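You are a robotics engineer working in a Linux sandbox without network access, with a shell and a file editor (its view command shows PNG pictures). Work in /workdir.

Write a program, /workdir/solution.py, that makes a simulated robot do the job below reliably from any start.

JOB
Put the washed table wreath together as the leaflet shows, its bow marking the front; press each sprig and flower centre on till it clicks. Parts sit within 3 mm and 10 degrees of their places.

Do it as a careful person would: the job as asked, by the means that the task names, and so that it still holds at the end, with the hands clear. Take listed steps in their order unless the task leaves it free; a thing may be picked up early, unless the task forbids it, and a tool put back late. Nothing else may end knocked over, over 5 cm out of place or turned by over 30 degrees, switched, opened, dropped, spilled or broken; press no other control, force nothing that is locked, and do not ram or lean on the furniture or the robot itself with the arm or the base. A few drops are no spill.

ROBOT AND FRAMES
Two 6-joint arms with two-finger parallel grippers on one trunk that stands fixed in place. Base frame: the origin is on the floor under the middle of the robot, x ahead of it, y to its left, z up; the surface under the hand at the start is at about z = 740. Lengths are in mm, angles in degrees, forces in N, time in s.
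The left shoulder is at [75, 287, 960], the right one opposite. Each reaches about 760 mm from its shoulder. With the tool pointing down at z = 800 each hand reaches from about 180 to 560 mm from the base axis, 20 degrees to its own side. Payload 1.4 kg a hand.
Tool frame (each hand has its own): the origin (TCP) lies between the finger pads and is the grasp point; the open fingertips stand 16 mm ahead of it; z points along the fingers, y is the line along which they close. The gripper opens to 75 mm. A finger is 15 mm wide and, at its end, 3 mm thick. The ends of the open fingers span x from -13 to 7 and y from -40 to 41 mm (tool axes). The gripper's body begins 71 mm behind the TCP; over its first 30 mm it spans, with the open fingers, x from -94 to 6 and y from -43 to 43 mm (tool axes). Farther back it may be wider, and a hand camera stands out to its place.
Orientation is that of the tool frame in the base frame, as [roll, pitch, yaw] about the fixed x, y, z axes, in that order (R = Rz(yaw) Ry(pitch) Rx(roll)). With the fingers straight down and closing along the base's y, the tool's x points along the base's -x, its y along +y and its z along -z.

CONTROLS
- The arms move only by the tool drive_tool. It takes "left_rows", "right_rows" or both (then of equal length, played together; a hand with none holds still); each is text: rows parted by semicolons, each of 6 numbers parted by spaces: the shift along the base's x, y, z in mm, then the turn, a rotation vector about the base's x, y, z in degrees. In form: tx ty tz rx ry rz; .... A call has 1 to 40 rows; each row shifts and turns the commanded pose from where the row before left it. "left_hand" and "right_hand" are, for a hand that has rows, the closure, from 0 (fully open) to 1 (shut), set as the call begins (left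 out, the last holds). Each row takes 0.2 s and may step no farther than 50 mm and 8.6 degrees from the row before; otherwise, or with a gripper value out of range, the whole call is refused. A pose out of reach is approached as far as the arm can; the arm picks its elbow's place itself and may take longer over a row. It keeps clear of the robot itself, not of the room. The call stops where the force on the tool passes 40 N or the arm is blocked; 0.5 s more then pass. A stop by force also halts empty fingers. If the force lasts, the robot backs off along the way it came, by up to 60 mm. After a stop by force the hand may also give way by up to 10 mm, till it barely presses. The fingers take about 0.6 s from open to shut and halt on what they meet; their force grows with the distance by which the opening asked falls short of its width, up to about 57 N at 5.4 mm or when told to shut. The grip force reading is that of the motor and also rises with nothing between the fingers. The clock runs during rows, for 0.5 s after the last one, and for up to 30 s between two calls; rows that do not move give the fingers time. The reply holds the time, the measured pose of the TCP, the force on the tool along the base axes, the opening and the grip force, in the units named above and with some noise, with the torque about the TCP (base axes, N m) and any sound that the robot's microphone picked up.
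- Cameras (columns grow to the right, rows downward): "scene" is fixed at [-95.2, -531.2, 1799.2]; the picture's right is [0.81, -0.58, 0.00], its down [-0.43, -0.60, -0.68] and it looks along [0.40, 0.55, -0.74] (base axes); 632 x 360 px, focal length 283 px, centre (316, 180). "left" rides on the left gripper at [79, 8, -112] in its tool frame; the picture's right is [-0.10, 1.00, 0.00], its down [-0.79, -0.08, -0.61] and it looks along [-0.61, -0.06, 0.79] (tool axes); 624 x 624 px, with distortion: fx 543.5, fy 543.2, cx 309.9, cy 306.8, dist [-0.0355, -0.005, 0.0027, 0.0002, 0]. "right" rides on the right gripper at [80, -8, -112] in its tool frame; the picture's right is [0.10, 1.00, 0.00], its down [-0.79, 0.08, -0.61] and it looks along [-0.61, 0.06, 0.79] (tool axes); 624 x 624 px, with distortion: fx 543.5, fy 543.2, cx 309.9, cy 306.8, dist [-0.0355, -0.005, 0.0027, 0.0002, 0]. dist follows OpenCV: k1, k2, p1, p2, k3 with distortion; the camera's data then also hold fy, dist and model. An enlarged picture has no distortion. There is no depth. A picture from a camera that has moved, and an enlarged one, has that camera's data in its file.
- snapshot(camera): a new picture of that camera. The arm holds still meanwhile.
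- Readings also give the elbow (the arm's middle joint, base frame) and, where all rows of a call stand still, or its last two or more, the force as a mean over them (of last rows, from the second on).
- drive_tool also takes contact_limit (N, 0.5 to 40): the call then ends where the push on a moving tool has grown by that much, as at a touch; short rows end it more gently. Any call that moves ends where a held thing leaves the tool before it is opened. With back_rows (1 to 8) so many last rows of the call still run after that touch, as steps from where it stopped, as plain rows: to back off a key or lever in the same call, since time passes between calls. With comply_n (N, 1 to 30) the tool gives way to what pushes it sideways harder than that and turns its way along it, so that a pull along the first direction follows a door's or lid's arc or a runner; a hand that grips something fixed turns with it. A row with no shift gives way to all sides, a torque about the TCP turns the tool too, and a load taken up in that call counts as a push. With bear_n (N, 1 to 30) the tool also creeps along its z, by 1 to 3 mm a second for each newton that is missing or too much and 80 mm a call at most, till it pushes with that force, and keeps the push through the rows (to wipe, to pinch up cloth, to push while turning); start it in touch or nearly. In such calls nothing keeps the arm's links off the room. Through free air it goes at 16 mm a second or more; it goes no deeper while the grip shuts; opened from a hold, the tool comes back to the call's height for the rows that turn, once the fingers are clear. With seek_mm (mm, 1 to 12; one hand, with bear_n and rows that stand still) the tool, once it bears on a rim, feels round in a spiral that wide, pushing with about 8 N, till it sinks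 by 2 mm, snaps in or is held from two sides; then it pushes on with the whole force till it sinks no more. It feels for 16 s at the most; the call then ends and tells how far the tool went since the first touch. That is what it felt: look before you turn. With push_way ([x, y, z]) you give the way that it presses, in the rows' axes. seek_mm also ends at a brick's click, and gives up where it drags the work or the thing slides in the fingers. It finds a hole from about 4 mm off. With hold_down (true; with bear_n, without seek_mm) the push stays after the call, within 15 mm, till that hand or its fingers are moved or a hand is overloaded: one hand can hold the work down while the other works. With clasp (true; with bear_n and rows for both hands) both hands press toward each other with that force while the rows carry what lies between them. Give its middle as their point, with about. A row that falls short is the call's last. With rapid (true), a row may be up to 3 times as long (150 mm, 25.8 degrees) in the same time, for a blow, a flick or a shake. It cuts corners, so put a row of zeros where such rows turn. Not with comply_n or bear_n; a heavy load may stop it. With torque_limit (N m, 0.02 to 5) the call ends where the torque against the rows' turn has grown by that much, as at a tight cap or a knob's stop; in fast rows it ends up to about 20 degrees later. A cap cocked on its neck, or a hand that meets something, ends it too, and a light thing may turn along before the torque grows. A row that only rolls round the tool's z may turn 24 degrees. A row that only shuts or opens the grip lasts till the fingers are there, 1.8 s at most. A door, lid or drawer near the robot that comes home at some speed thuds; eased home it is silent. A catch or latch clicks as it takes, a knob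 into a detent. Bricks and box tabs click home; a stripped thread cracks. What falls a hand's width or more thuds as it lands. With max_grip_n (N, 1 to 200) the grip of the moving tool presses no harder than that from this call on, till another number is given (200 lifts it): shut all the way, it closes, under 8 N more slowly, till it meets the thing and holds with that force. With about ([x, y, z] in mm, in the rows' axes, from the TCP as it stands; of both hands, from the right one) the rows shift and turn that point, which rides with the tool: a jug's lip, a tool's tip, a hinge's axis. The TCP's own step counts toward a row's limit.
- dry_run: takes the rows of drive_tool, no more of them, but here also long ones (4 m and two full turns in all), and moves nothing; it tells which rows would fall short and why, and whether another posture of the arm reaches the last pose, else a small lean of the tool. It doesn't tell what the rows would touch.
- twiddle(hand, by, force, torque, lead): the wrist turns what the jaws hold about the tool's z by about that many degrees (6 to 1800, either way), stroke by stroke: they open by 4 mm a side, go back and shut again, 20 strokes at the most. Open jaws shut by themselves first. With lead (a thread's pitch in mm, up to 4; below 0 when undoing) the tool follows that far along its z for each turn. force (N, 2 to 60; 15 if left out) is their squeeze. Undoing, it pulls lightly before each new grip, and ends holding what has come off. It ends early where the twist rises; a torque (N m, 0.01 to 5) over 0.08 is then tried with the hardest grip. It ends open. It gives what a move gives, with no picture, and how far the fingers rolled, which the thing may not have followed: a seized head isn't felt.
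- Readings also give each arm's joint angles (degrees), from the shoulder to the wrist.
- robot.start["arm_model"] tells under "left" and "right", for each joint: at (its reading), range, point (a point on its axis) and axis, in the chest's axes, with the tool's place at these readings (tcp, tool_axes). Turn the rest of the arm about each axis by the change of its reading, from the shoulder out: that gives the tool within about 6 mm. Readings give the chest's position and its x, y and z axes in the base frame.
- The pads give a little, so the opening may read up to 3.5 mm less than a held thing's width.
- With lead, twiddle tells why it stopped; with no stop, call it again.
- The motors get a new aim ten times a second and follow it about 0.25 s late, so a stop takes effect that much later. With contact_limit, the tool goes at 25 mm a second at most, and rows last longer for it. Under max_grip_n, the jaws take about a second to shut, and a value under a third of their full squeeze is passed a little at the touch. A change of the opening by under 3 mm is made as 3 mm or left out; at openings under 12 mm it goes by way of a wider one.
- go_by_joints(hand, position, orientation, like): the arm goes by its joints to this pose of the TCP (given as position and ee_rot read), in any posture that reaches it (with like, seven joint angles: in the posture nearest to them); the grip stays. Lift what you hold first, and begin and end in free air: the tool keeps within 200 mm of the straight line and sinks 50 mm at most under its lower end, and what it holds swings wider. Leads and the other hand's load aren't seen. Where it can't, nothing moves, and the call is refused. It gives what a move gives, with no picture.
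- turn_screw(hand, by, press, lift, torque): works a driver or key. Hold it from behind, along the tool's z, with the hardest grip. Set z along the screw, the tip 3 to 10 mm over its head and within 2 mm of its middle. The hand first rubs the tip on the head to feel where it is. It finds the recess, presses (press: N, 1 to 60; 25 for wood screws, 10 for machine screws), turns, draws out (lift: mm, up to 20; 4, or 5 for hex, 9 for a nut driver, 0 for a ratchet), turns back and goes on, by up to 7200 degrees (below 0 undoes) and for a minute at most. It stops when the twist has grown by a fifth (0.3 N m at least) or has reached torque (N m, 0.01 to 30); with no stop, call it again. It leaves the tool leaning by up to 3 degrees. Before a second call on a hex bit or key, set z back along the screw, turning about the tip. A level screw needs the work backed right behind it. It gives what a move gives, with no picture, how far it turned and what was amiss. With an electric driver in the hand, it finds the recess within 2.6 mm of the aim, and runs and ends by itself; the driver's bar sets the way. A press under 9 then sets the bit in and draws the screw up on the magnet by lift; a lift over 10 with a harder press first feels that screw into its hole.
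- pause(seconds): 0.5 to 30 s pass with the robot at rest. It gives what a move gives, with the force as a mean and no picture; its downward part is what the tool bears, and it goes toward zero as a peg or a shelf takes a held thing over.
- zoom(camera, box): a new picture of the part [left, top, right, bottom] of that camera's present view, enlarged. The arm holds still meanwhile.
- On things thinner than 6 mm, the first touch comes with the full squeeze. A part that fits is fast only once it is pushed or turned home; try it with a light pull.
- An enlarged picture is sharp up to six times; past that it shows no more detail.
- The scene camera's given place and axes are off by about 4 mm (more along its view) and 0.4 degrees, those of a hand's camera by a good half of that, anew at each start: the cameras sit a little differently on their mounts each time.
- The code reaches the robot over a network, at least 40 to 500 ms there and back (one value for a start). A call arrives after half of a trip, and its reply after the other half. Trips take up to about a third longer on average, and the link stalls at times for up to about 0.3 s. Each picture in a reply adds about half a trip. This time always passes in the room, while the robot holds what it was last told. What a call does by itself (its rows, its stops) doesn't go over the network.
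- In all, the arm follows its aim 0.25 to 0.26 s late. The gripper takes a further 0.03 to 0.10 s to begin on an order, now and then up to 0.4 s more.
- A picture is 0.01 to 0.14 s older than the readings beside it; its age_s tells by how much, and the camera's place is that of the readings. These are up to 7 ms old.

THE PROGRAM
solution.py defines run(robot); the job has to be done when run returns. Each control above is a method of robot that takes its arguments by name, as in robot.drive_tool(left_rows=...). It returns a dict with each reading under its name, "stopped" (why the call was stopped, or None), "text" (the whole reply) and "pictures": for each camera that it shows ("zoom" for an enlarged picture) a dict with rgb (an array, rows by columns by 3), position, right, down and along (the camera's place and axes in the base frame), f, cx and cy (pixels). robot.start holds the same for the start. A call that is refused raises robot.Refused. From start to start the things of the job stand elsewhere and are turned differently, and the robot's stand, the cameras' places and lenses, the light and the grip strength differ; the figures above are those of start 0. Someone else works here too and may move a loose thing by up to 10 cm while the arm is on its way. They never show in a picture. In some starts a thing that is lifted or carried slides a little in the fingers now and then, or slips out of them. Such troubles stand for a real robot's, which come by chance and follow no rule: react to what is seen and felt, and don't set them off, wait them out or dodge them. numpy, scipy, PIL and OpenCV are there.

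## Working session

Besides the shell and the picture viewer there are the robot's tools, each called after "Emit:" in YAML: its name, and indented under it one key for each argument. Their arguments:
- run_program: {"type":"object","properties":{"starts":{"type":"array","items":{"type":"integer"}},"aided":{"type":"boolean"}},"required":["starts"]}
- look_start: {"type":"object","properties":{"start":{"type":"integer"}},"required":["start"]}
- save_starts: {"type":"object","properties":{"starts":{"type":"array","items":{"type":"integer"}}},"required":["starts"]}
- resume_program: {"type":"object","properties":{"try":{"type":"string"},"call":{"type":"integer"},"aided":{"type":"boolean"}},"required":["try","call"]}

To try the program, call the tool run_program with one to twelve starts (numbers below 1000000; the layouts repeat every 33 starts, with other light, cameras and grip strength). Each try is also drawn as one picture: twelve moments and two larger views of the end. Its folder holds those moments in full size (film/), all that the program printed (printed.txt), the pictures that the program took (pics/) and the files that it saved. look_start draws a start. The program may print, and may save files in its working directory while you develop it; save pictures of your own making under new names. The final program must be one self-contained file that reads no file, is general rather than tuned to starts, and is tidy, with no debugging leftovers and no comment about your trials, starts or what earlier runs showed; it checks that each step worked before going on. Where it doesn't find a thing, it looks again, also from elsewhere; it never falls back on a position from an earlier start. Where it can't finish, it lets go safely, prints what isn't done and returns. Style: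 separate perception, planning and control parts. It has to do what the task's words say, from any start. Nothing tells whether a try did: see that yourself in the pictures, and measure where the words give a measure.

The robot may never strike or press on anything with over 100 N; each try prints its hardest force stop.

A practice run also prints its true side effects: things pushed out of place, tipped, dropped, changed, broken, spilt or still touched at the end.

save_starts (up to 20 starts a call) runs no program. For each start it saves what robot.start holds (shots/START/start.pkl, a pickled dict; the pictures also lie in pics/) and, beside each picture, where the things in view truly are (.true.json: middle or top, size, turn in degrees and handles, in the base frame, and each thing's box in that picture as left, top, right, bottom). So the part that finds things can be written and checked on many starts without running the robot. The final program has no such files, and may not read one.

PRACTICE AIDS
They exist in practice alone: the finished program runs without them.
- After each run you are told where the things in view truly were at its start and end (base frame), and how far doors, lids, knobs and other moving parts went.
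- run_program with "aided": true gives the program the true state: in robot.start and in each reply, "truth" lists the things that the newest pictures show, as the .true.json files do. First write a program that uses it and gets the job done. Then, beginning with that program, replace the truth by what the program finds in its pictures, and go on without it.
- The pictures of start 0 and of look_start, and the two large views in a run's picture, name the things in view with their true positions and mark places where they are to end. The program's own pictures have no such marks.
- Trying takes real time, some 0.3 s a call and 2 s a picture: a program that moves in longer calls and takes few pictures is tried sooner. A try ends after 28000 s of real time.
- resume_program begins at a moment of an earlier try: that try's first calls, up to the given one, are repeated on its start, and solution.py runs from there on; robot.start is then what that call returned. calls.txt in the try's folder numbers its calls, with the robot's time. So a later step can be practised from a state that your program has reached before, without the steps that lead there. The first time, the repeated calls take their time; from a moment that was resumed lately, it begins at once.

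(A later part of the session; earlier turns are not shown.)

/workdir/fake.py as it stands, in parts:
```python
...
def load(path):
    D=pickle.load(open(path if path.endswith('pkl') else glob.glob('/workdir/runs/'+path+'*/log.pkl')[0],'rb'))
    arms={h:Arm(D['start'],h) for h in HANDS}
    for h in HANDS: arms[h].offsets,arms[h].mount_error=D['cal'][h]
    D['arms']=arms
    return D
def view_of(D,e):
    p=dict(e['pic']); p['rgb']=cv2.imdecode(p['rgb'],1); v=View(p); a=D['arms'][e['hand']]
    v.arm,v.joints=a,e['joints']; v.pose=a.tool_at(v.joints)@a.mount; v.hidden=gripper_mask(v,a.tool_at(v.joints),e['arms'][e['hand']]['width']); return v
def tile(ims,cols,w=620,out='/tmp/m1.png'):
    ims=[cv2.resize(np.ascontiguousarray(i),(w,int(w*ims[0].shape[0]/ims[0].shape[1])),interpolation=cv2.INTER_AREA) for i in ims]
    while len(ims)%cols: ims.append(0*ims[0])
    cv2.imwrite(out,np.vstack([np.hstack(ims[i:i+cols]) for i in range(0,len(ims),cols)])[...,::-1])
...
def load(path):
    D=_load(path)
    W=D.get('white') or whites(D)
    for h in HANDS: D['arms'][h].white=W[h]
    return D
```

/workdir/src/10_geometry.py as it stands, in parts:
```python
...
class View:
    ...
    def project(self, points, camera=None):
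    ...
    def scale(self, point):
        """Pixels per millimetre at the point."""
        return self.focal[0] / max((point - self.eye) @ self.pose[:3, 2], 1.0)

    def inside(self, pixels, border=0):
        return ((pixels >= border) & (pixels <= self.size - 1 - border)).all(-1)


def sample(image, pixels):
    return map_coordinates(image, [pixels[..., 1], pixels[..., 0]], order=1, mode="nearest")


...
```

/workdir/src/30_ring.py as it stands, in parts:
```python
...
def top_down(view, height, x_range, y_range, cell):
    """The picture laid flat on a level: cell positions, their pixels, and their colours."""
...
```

View /tmp/m1.png

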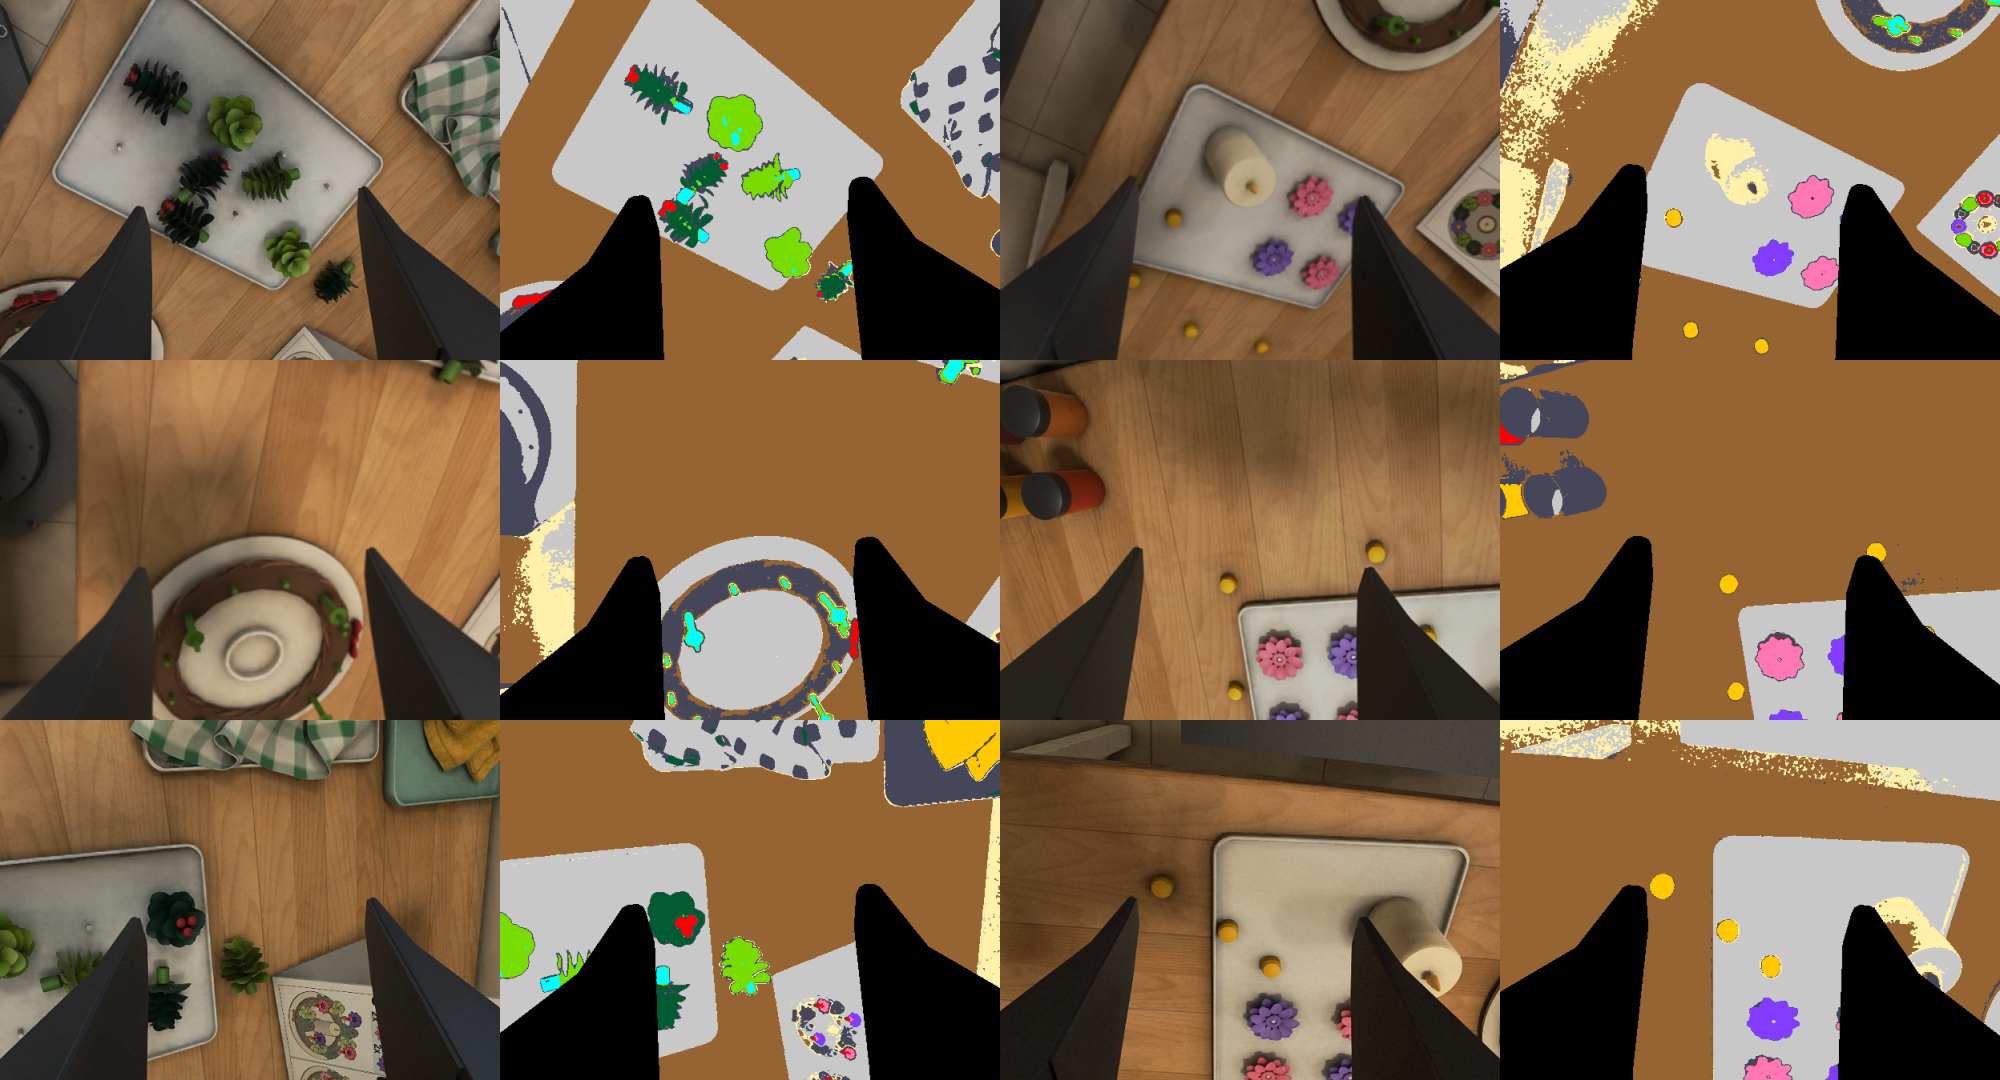

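```bash
cd /workdir && cat > /tmp/t.py <<'E'
exec(open('/workdir/fake.py').read())
ims=[]
for s in range(33,44):
    D=load(f'013_start{s}'); n=0
    for e in D['views']:
        if e['who']!='survey' or e['hand']!='right': continue
        v=view_of(D,e)
        t=[t for t in e['truth'] if 'candle' in t['name']]
        if not t: continue
        c=np.array(t[0]['centre']); p=v.project(c+20*Z)
        if v.inside(p,30) and not v.hidden[int(p[1]),int(p[0])] and n<4:
            r=int(65*v.scale(c)); im=cv2.getRectSubPix(np.ascontiguousarray(v.rgb),(2*r,2*r),tuple(p.astype(float))); n+=1
            ims.append(np.clip(im/v.arm.white*180,0,255).astype(np.uint8))
    print(s,n,t[0]['centre'] if t else None, D['ring'][:2,3])
tile(ims,9,220)
E
python3 /tmp/t.py
```

```text
33 2 [362.0, -246.0, 797.0] [415.6  28.8]
34 3 [326.0, -273.0, 797.0] [411.1 -52.8]
35 4 [408.0, -188.0, 797.0] [513.2  37.7]
36 4 [400.0, -88.0, 797.0] [487.2 152.3]
37 3 [329.0, -323.0, 797.0] [428.9 -39.4]
38 3 [368.0, -233.0, 797.0] [494.9  95.6]
39 3 [281.0, -202.0, 797.0] [419.5  93.5]
40 3 None [389.8 -12.2]
41 4 [460.0, -209.0, 797.0] [467.7  62.3]
42 2 [332.0, -320.0, 797.0] [402.9 -54.6]
43 3 [451.0, -150.0, 797.0] [511.6 113.6]
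```

View /tmp/m1.png

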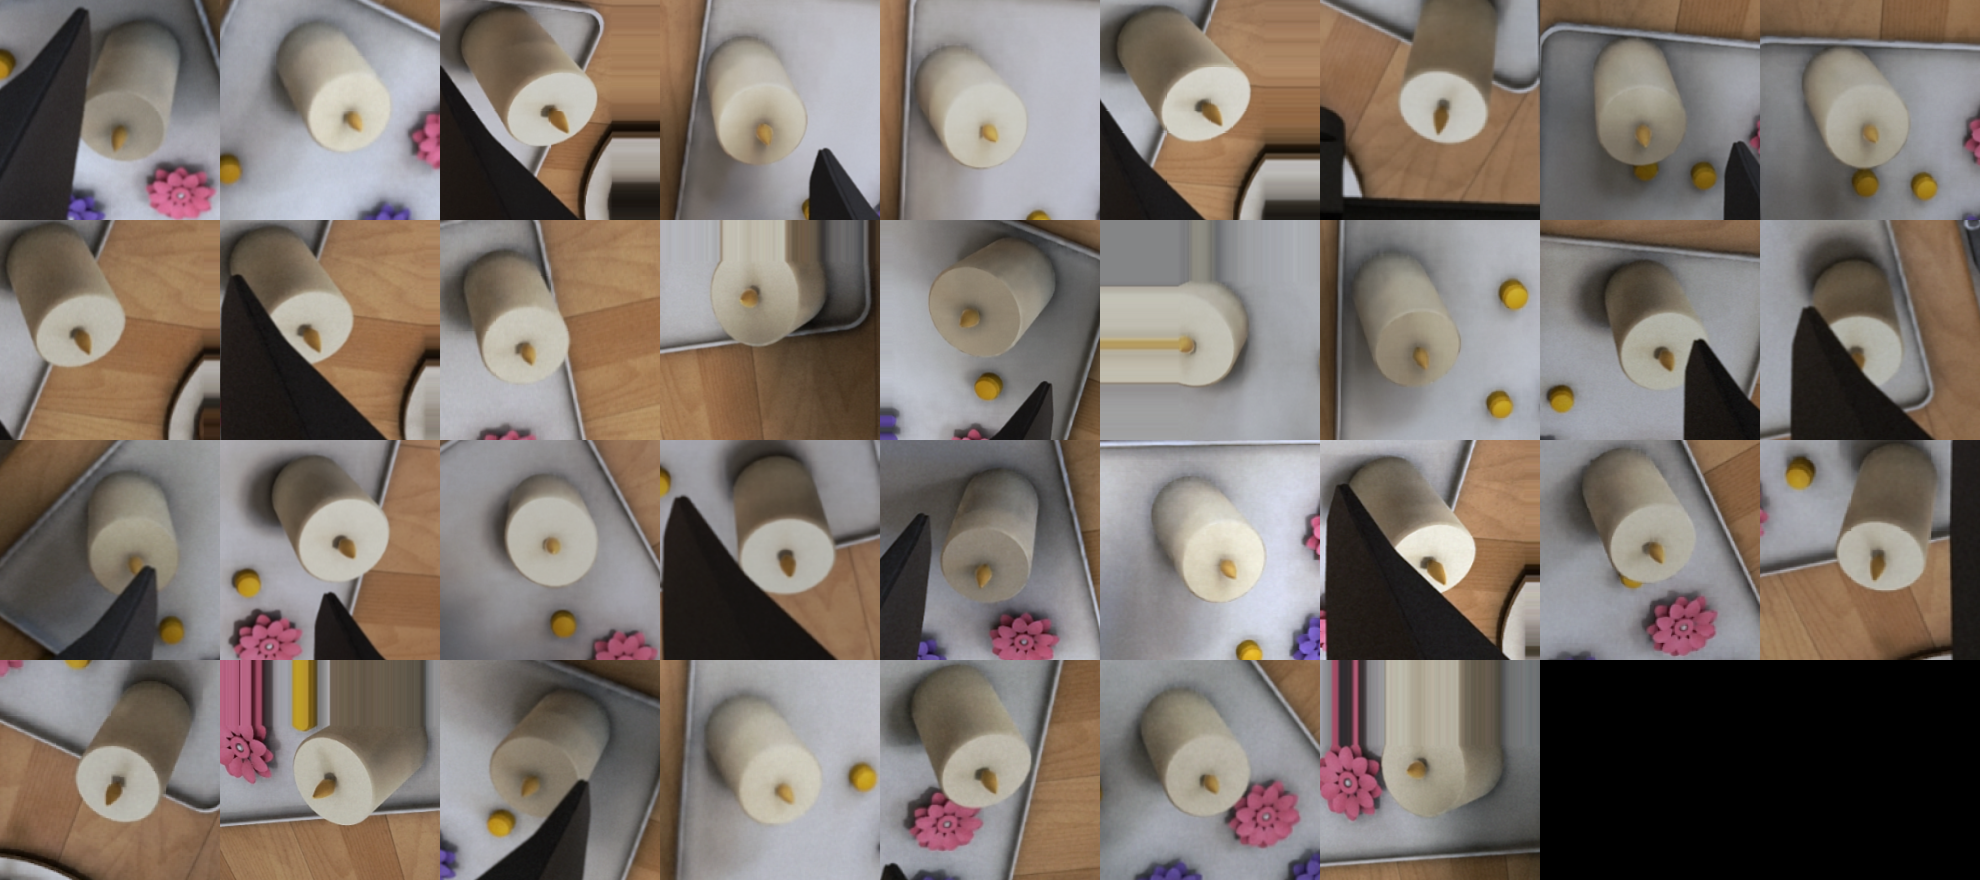

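```bash
cd /workdir && cat > /tmp/t.py <<'E'
exec(open('/workdir/fake.py').read())
ims=[]
for s in range(33,44):
    D=load(f'013_start{s}')
    T={}
    for e in D['views']:
        for t in e['truth']: T[(t['name'],tuple(t['centre']))]=t
    if s<35: print([(t['name'],t['centre'],t['size'],t['yaw'],t['foot_top_z']) for t in T.values() if not any(k in t['name'] for k in('sprig','flower','candle'))])
    if s>38: continue
    x,y=D['ring'][:2,3]
    for h,yr in (('left',(y+120,y+570)),('right',(y-570,y-120))):
        st=[]
        for e in D['views']:
            if e['who']!='survey' or e['hand']!=h: continue
            v=view_of(D,e); cells,px,flat=top_down(v,748.,(x-230,x+330),yr,1.0)
            ok=v.inside(px)&(sample(v.hidden,px)==0); f=flat/v.arm.white*180; f[~ok]=np.nan; st.append(f)
        import warnings; warnings.simplefilter('ignore')
        ims.append(np.clip(np.nan_to_num(np.nanmedian(st,0)),0,255).astype(np.uint8)[::-1,::-1])
tile(ims,4,480)
E
python3 /tmp/t.py
```

```text
[('wreath ring', [416.0, 20.0, 779.0], [242.0, 242.0, 78.0], -139.0, [740.0, 818.0])]Traceback (most recent call last):
  File "/tmp/t.py", line 8, in <module>
    if s<35: print([(t['name'],t['centre'],t['size'],t['yaw'],t['foot_top_z']) for t in T.values() if not any(k in t['name'] for k in('sprig','flower','candle'))])
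                                           ~^^^^^^^^
KeyError: 'size'
```

View /tmp/m1.png

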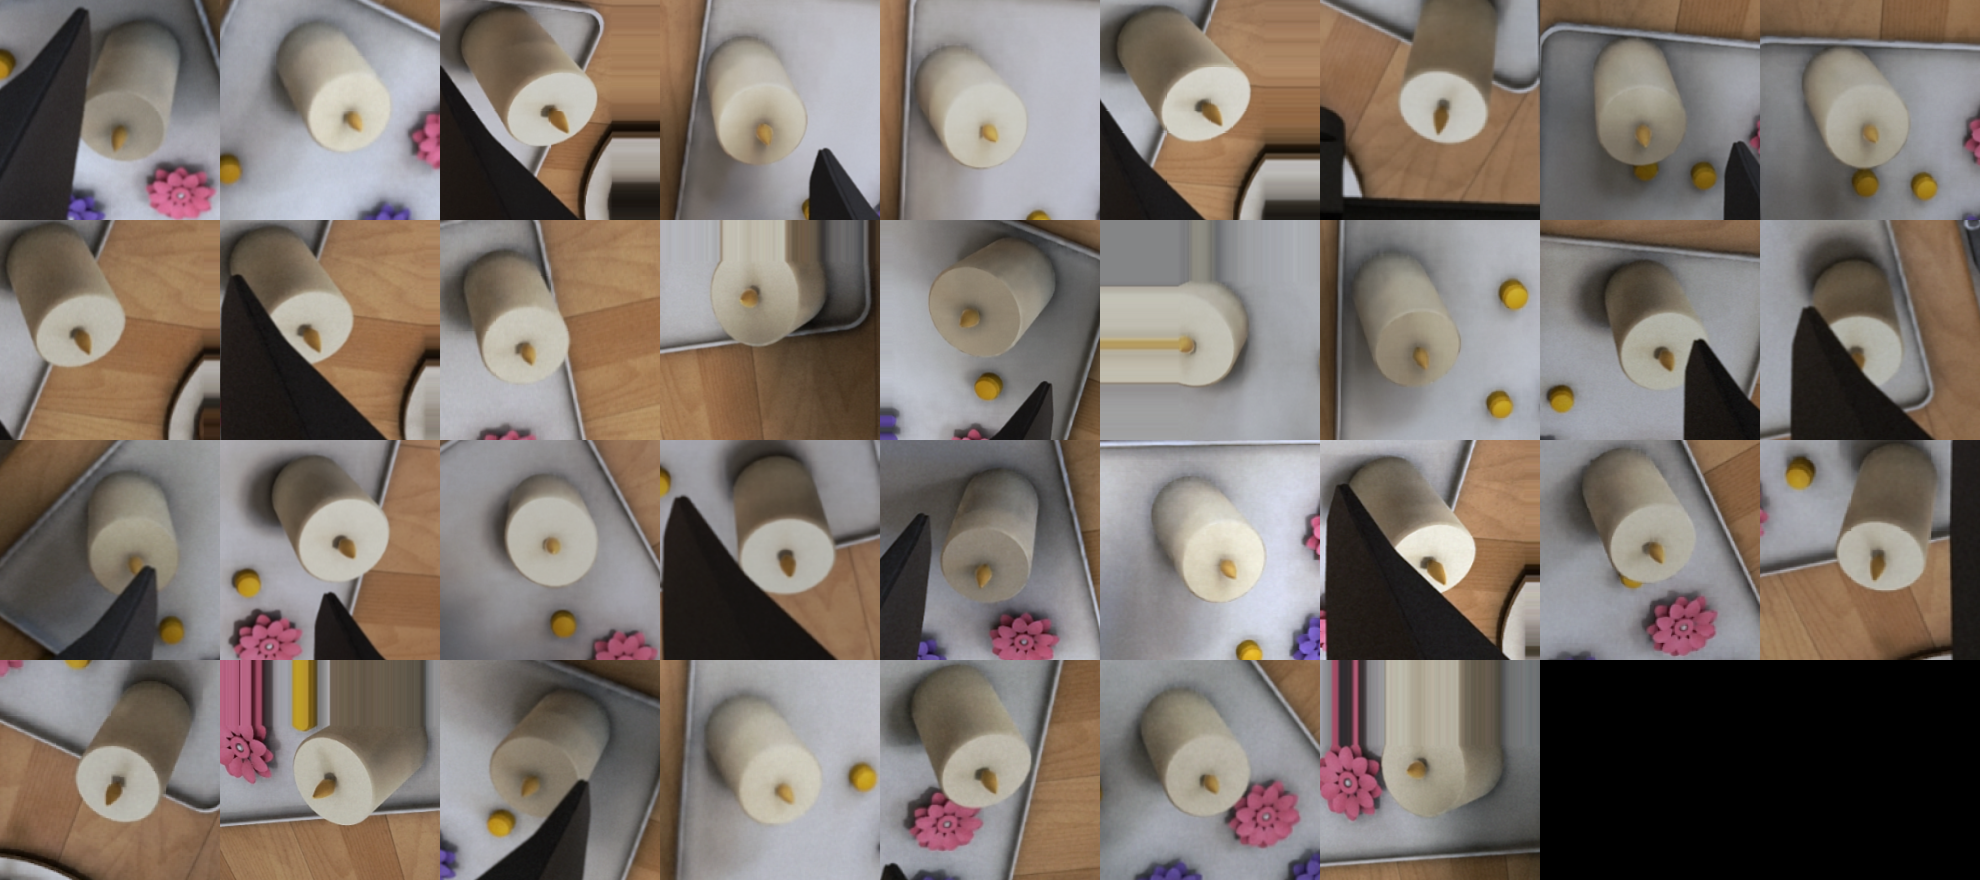

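```bash
cd /workdir && sed -i "s/    if s<35: print.*/    if s<37: print([t for t in T.values() if not any(k in t['name'] for k in('sprig','flower','candle','wreath ring'))])/" /tmp/t.py && python3 /tmp/t.py | cut -c1-1200
```

```text
[]
[{'name': 'white drying tray', 'centre': [445.0, -315.0, 750.0], 'size': [210.0, 300.0, 20.0], 'yaw': -90.0, 'tilt': 0, 'foot_top_z': [740.0, 760.0]}, {'name': 'white drying tray', 'centre': [445.0, 335.0, 748.0], 'size': [210.0, 300.0, 16.0], 'yaw': -90.0, 'tilt': 0, 'foot_top_z': [740.0, 756.0]}, {'name': 'tea towel', 'centre': [50.0, -625.0, 999.0], 'corners': [[-153.0, -613.0, 833.0], [-160.0, -635.0, 1014.0], [249.0, -638.0, 965.0], [265.0, -610.0, 1027.0]], 'top_z': 1163.0, 'own_corners': [[265.0, -619.0, 847.0], [-153.0, -613.0, 833.0], [-162.0, -632.0, 852.0], [245.0, -641.0, 835.0]], 'lies_open': 0.06}]
[{'name': 'white drying tray', 'centre': [495.0, -265.0, 750.0], 'size': [210.0, 300.0, 20.0], 'yaw': -90.0, 'tilt': 0, 'foot_top_z': [740.0, 760.0]}, {'name': 'white drying tray', 'centre': [493.0, 374.0, 748.0], 'size': [210.0, 300.0, 16.0], 'yaw': -85.0, 'tilt': 0, 'foot_top_z': [740.0, 756.0]}, {'name': 'wreath leaflet', 'centre': [823.0, -14.0, 873.0], 'size': [420.0, 193.0, 265.0], 'yaw': -90.0, 'tilt': 0, 'foot_top_z': [740.0, 1005.0]}, {'name': 'green checked tea towel', 'centre': [733.0, 633.0, 763.0], 'corners': [[587.0, 576.0, 757.0], [777.0, 531.0, 772.0], [866.0, 650.0, 761.0], [633.0, 718.0, 746.0]], 'top_z': 802.0, 'own_corners': [[662.0, 727.0, 745.0], [805.0, 634.0, 745.0], [753.0, 619.0, 802.0], [630.0, 546.0, 753.0]], 'lies_open': 0.24}, {'name': 'tea towel', 'centre': [100.0, -575.0, 999.0], 'corners': [[-103.0, -563.0, 833.0], [-109.0, -585.0, 1014.0], [299.0, -588.0, 965.0], [315.0, -560.0, 1027.0]], 'top_z':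 1163.0, 'own_corners': [[316.0, -569.0, 847.0], [-103.0, -563.0, 833.0], [-112.0, -582.0, 852.0], [295.0, -591.0, 835.0]], 'lies_open': 0.06}, {'name': 'spice tin', 'centre': [795.0, -515.0, 780.0], 'size': [44.0, 44.0, 80.0], 'yaw': 90.0, 'tilt': 0, 'foo
[{'name': 'tea towel', 'centre': [100.0, -475.0, 999.0], 'corners': [[-103.0, -463.0, 833.0], [-110.0, -485.0, 1014.0], [299.0, -488.0, 965.0], [315.0, -460.0, 1027.0]], 'top_z': 1163.0, 'own_corners': [[315.0, -469.0, 847.0], [-103.0, -463.0, 833.0], [-112.0, -482.0, 852.0], [295.0, -491.0, 835.0]], 'lies_open': 0.06}, {'name': 'white drying tray', 'centre': [501.0, -158.0, 750.0], 'size': [210.0, 300.0, 20.0], 'yaw': -88.0, 'tilt': 0, 'foot_top_z': [740.0, 760.0]}, {'name': 'white drying tray', 'centre': [495.0, 485.0, 748.0], 'size': [210.0, 300.0, 16.0], 'yaw': -90.0, 'tilt': 0, 'foot_top_z': [740.0, 756.0]}, {'name': 'wreath leaflet', 'centre': [833.0, 156.0, 873.0], 'size': [420.0, 193.0, 265.0], 'yaw': -103.0, 'tilt': 0, 'foot_top_z': [740.0, 1005.0]}]
```

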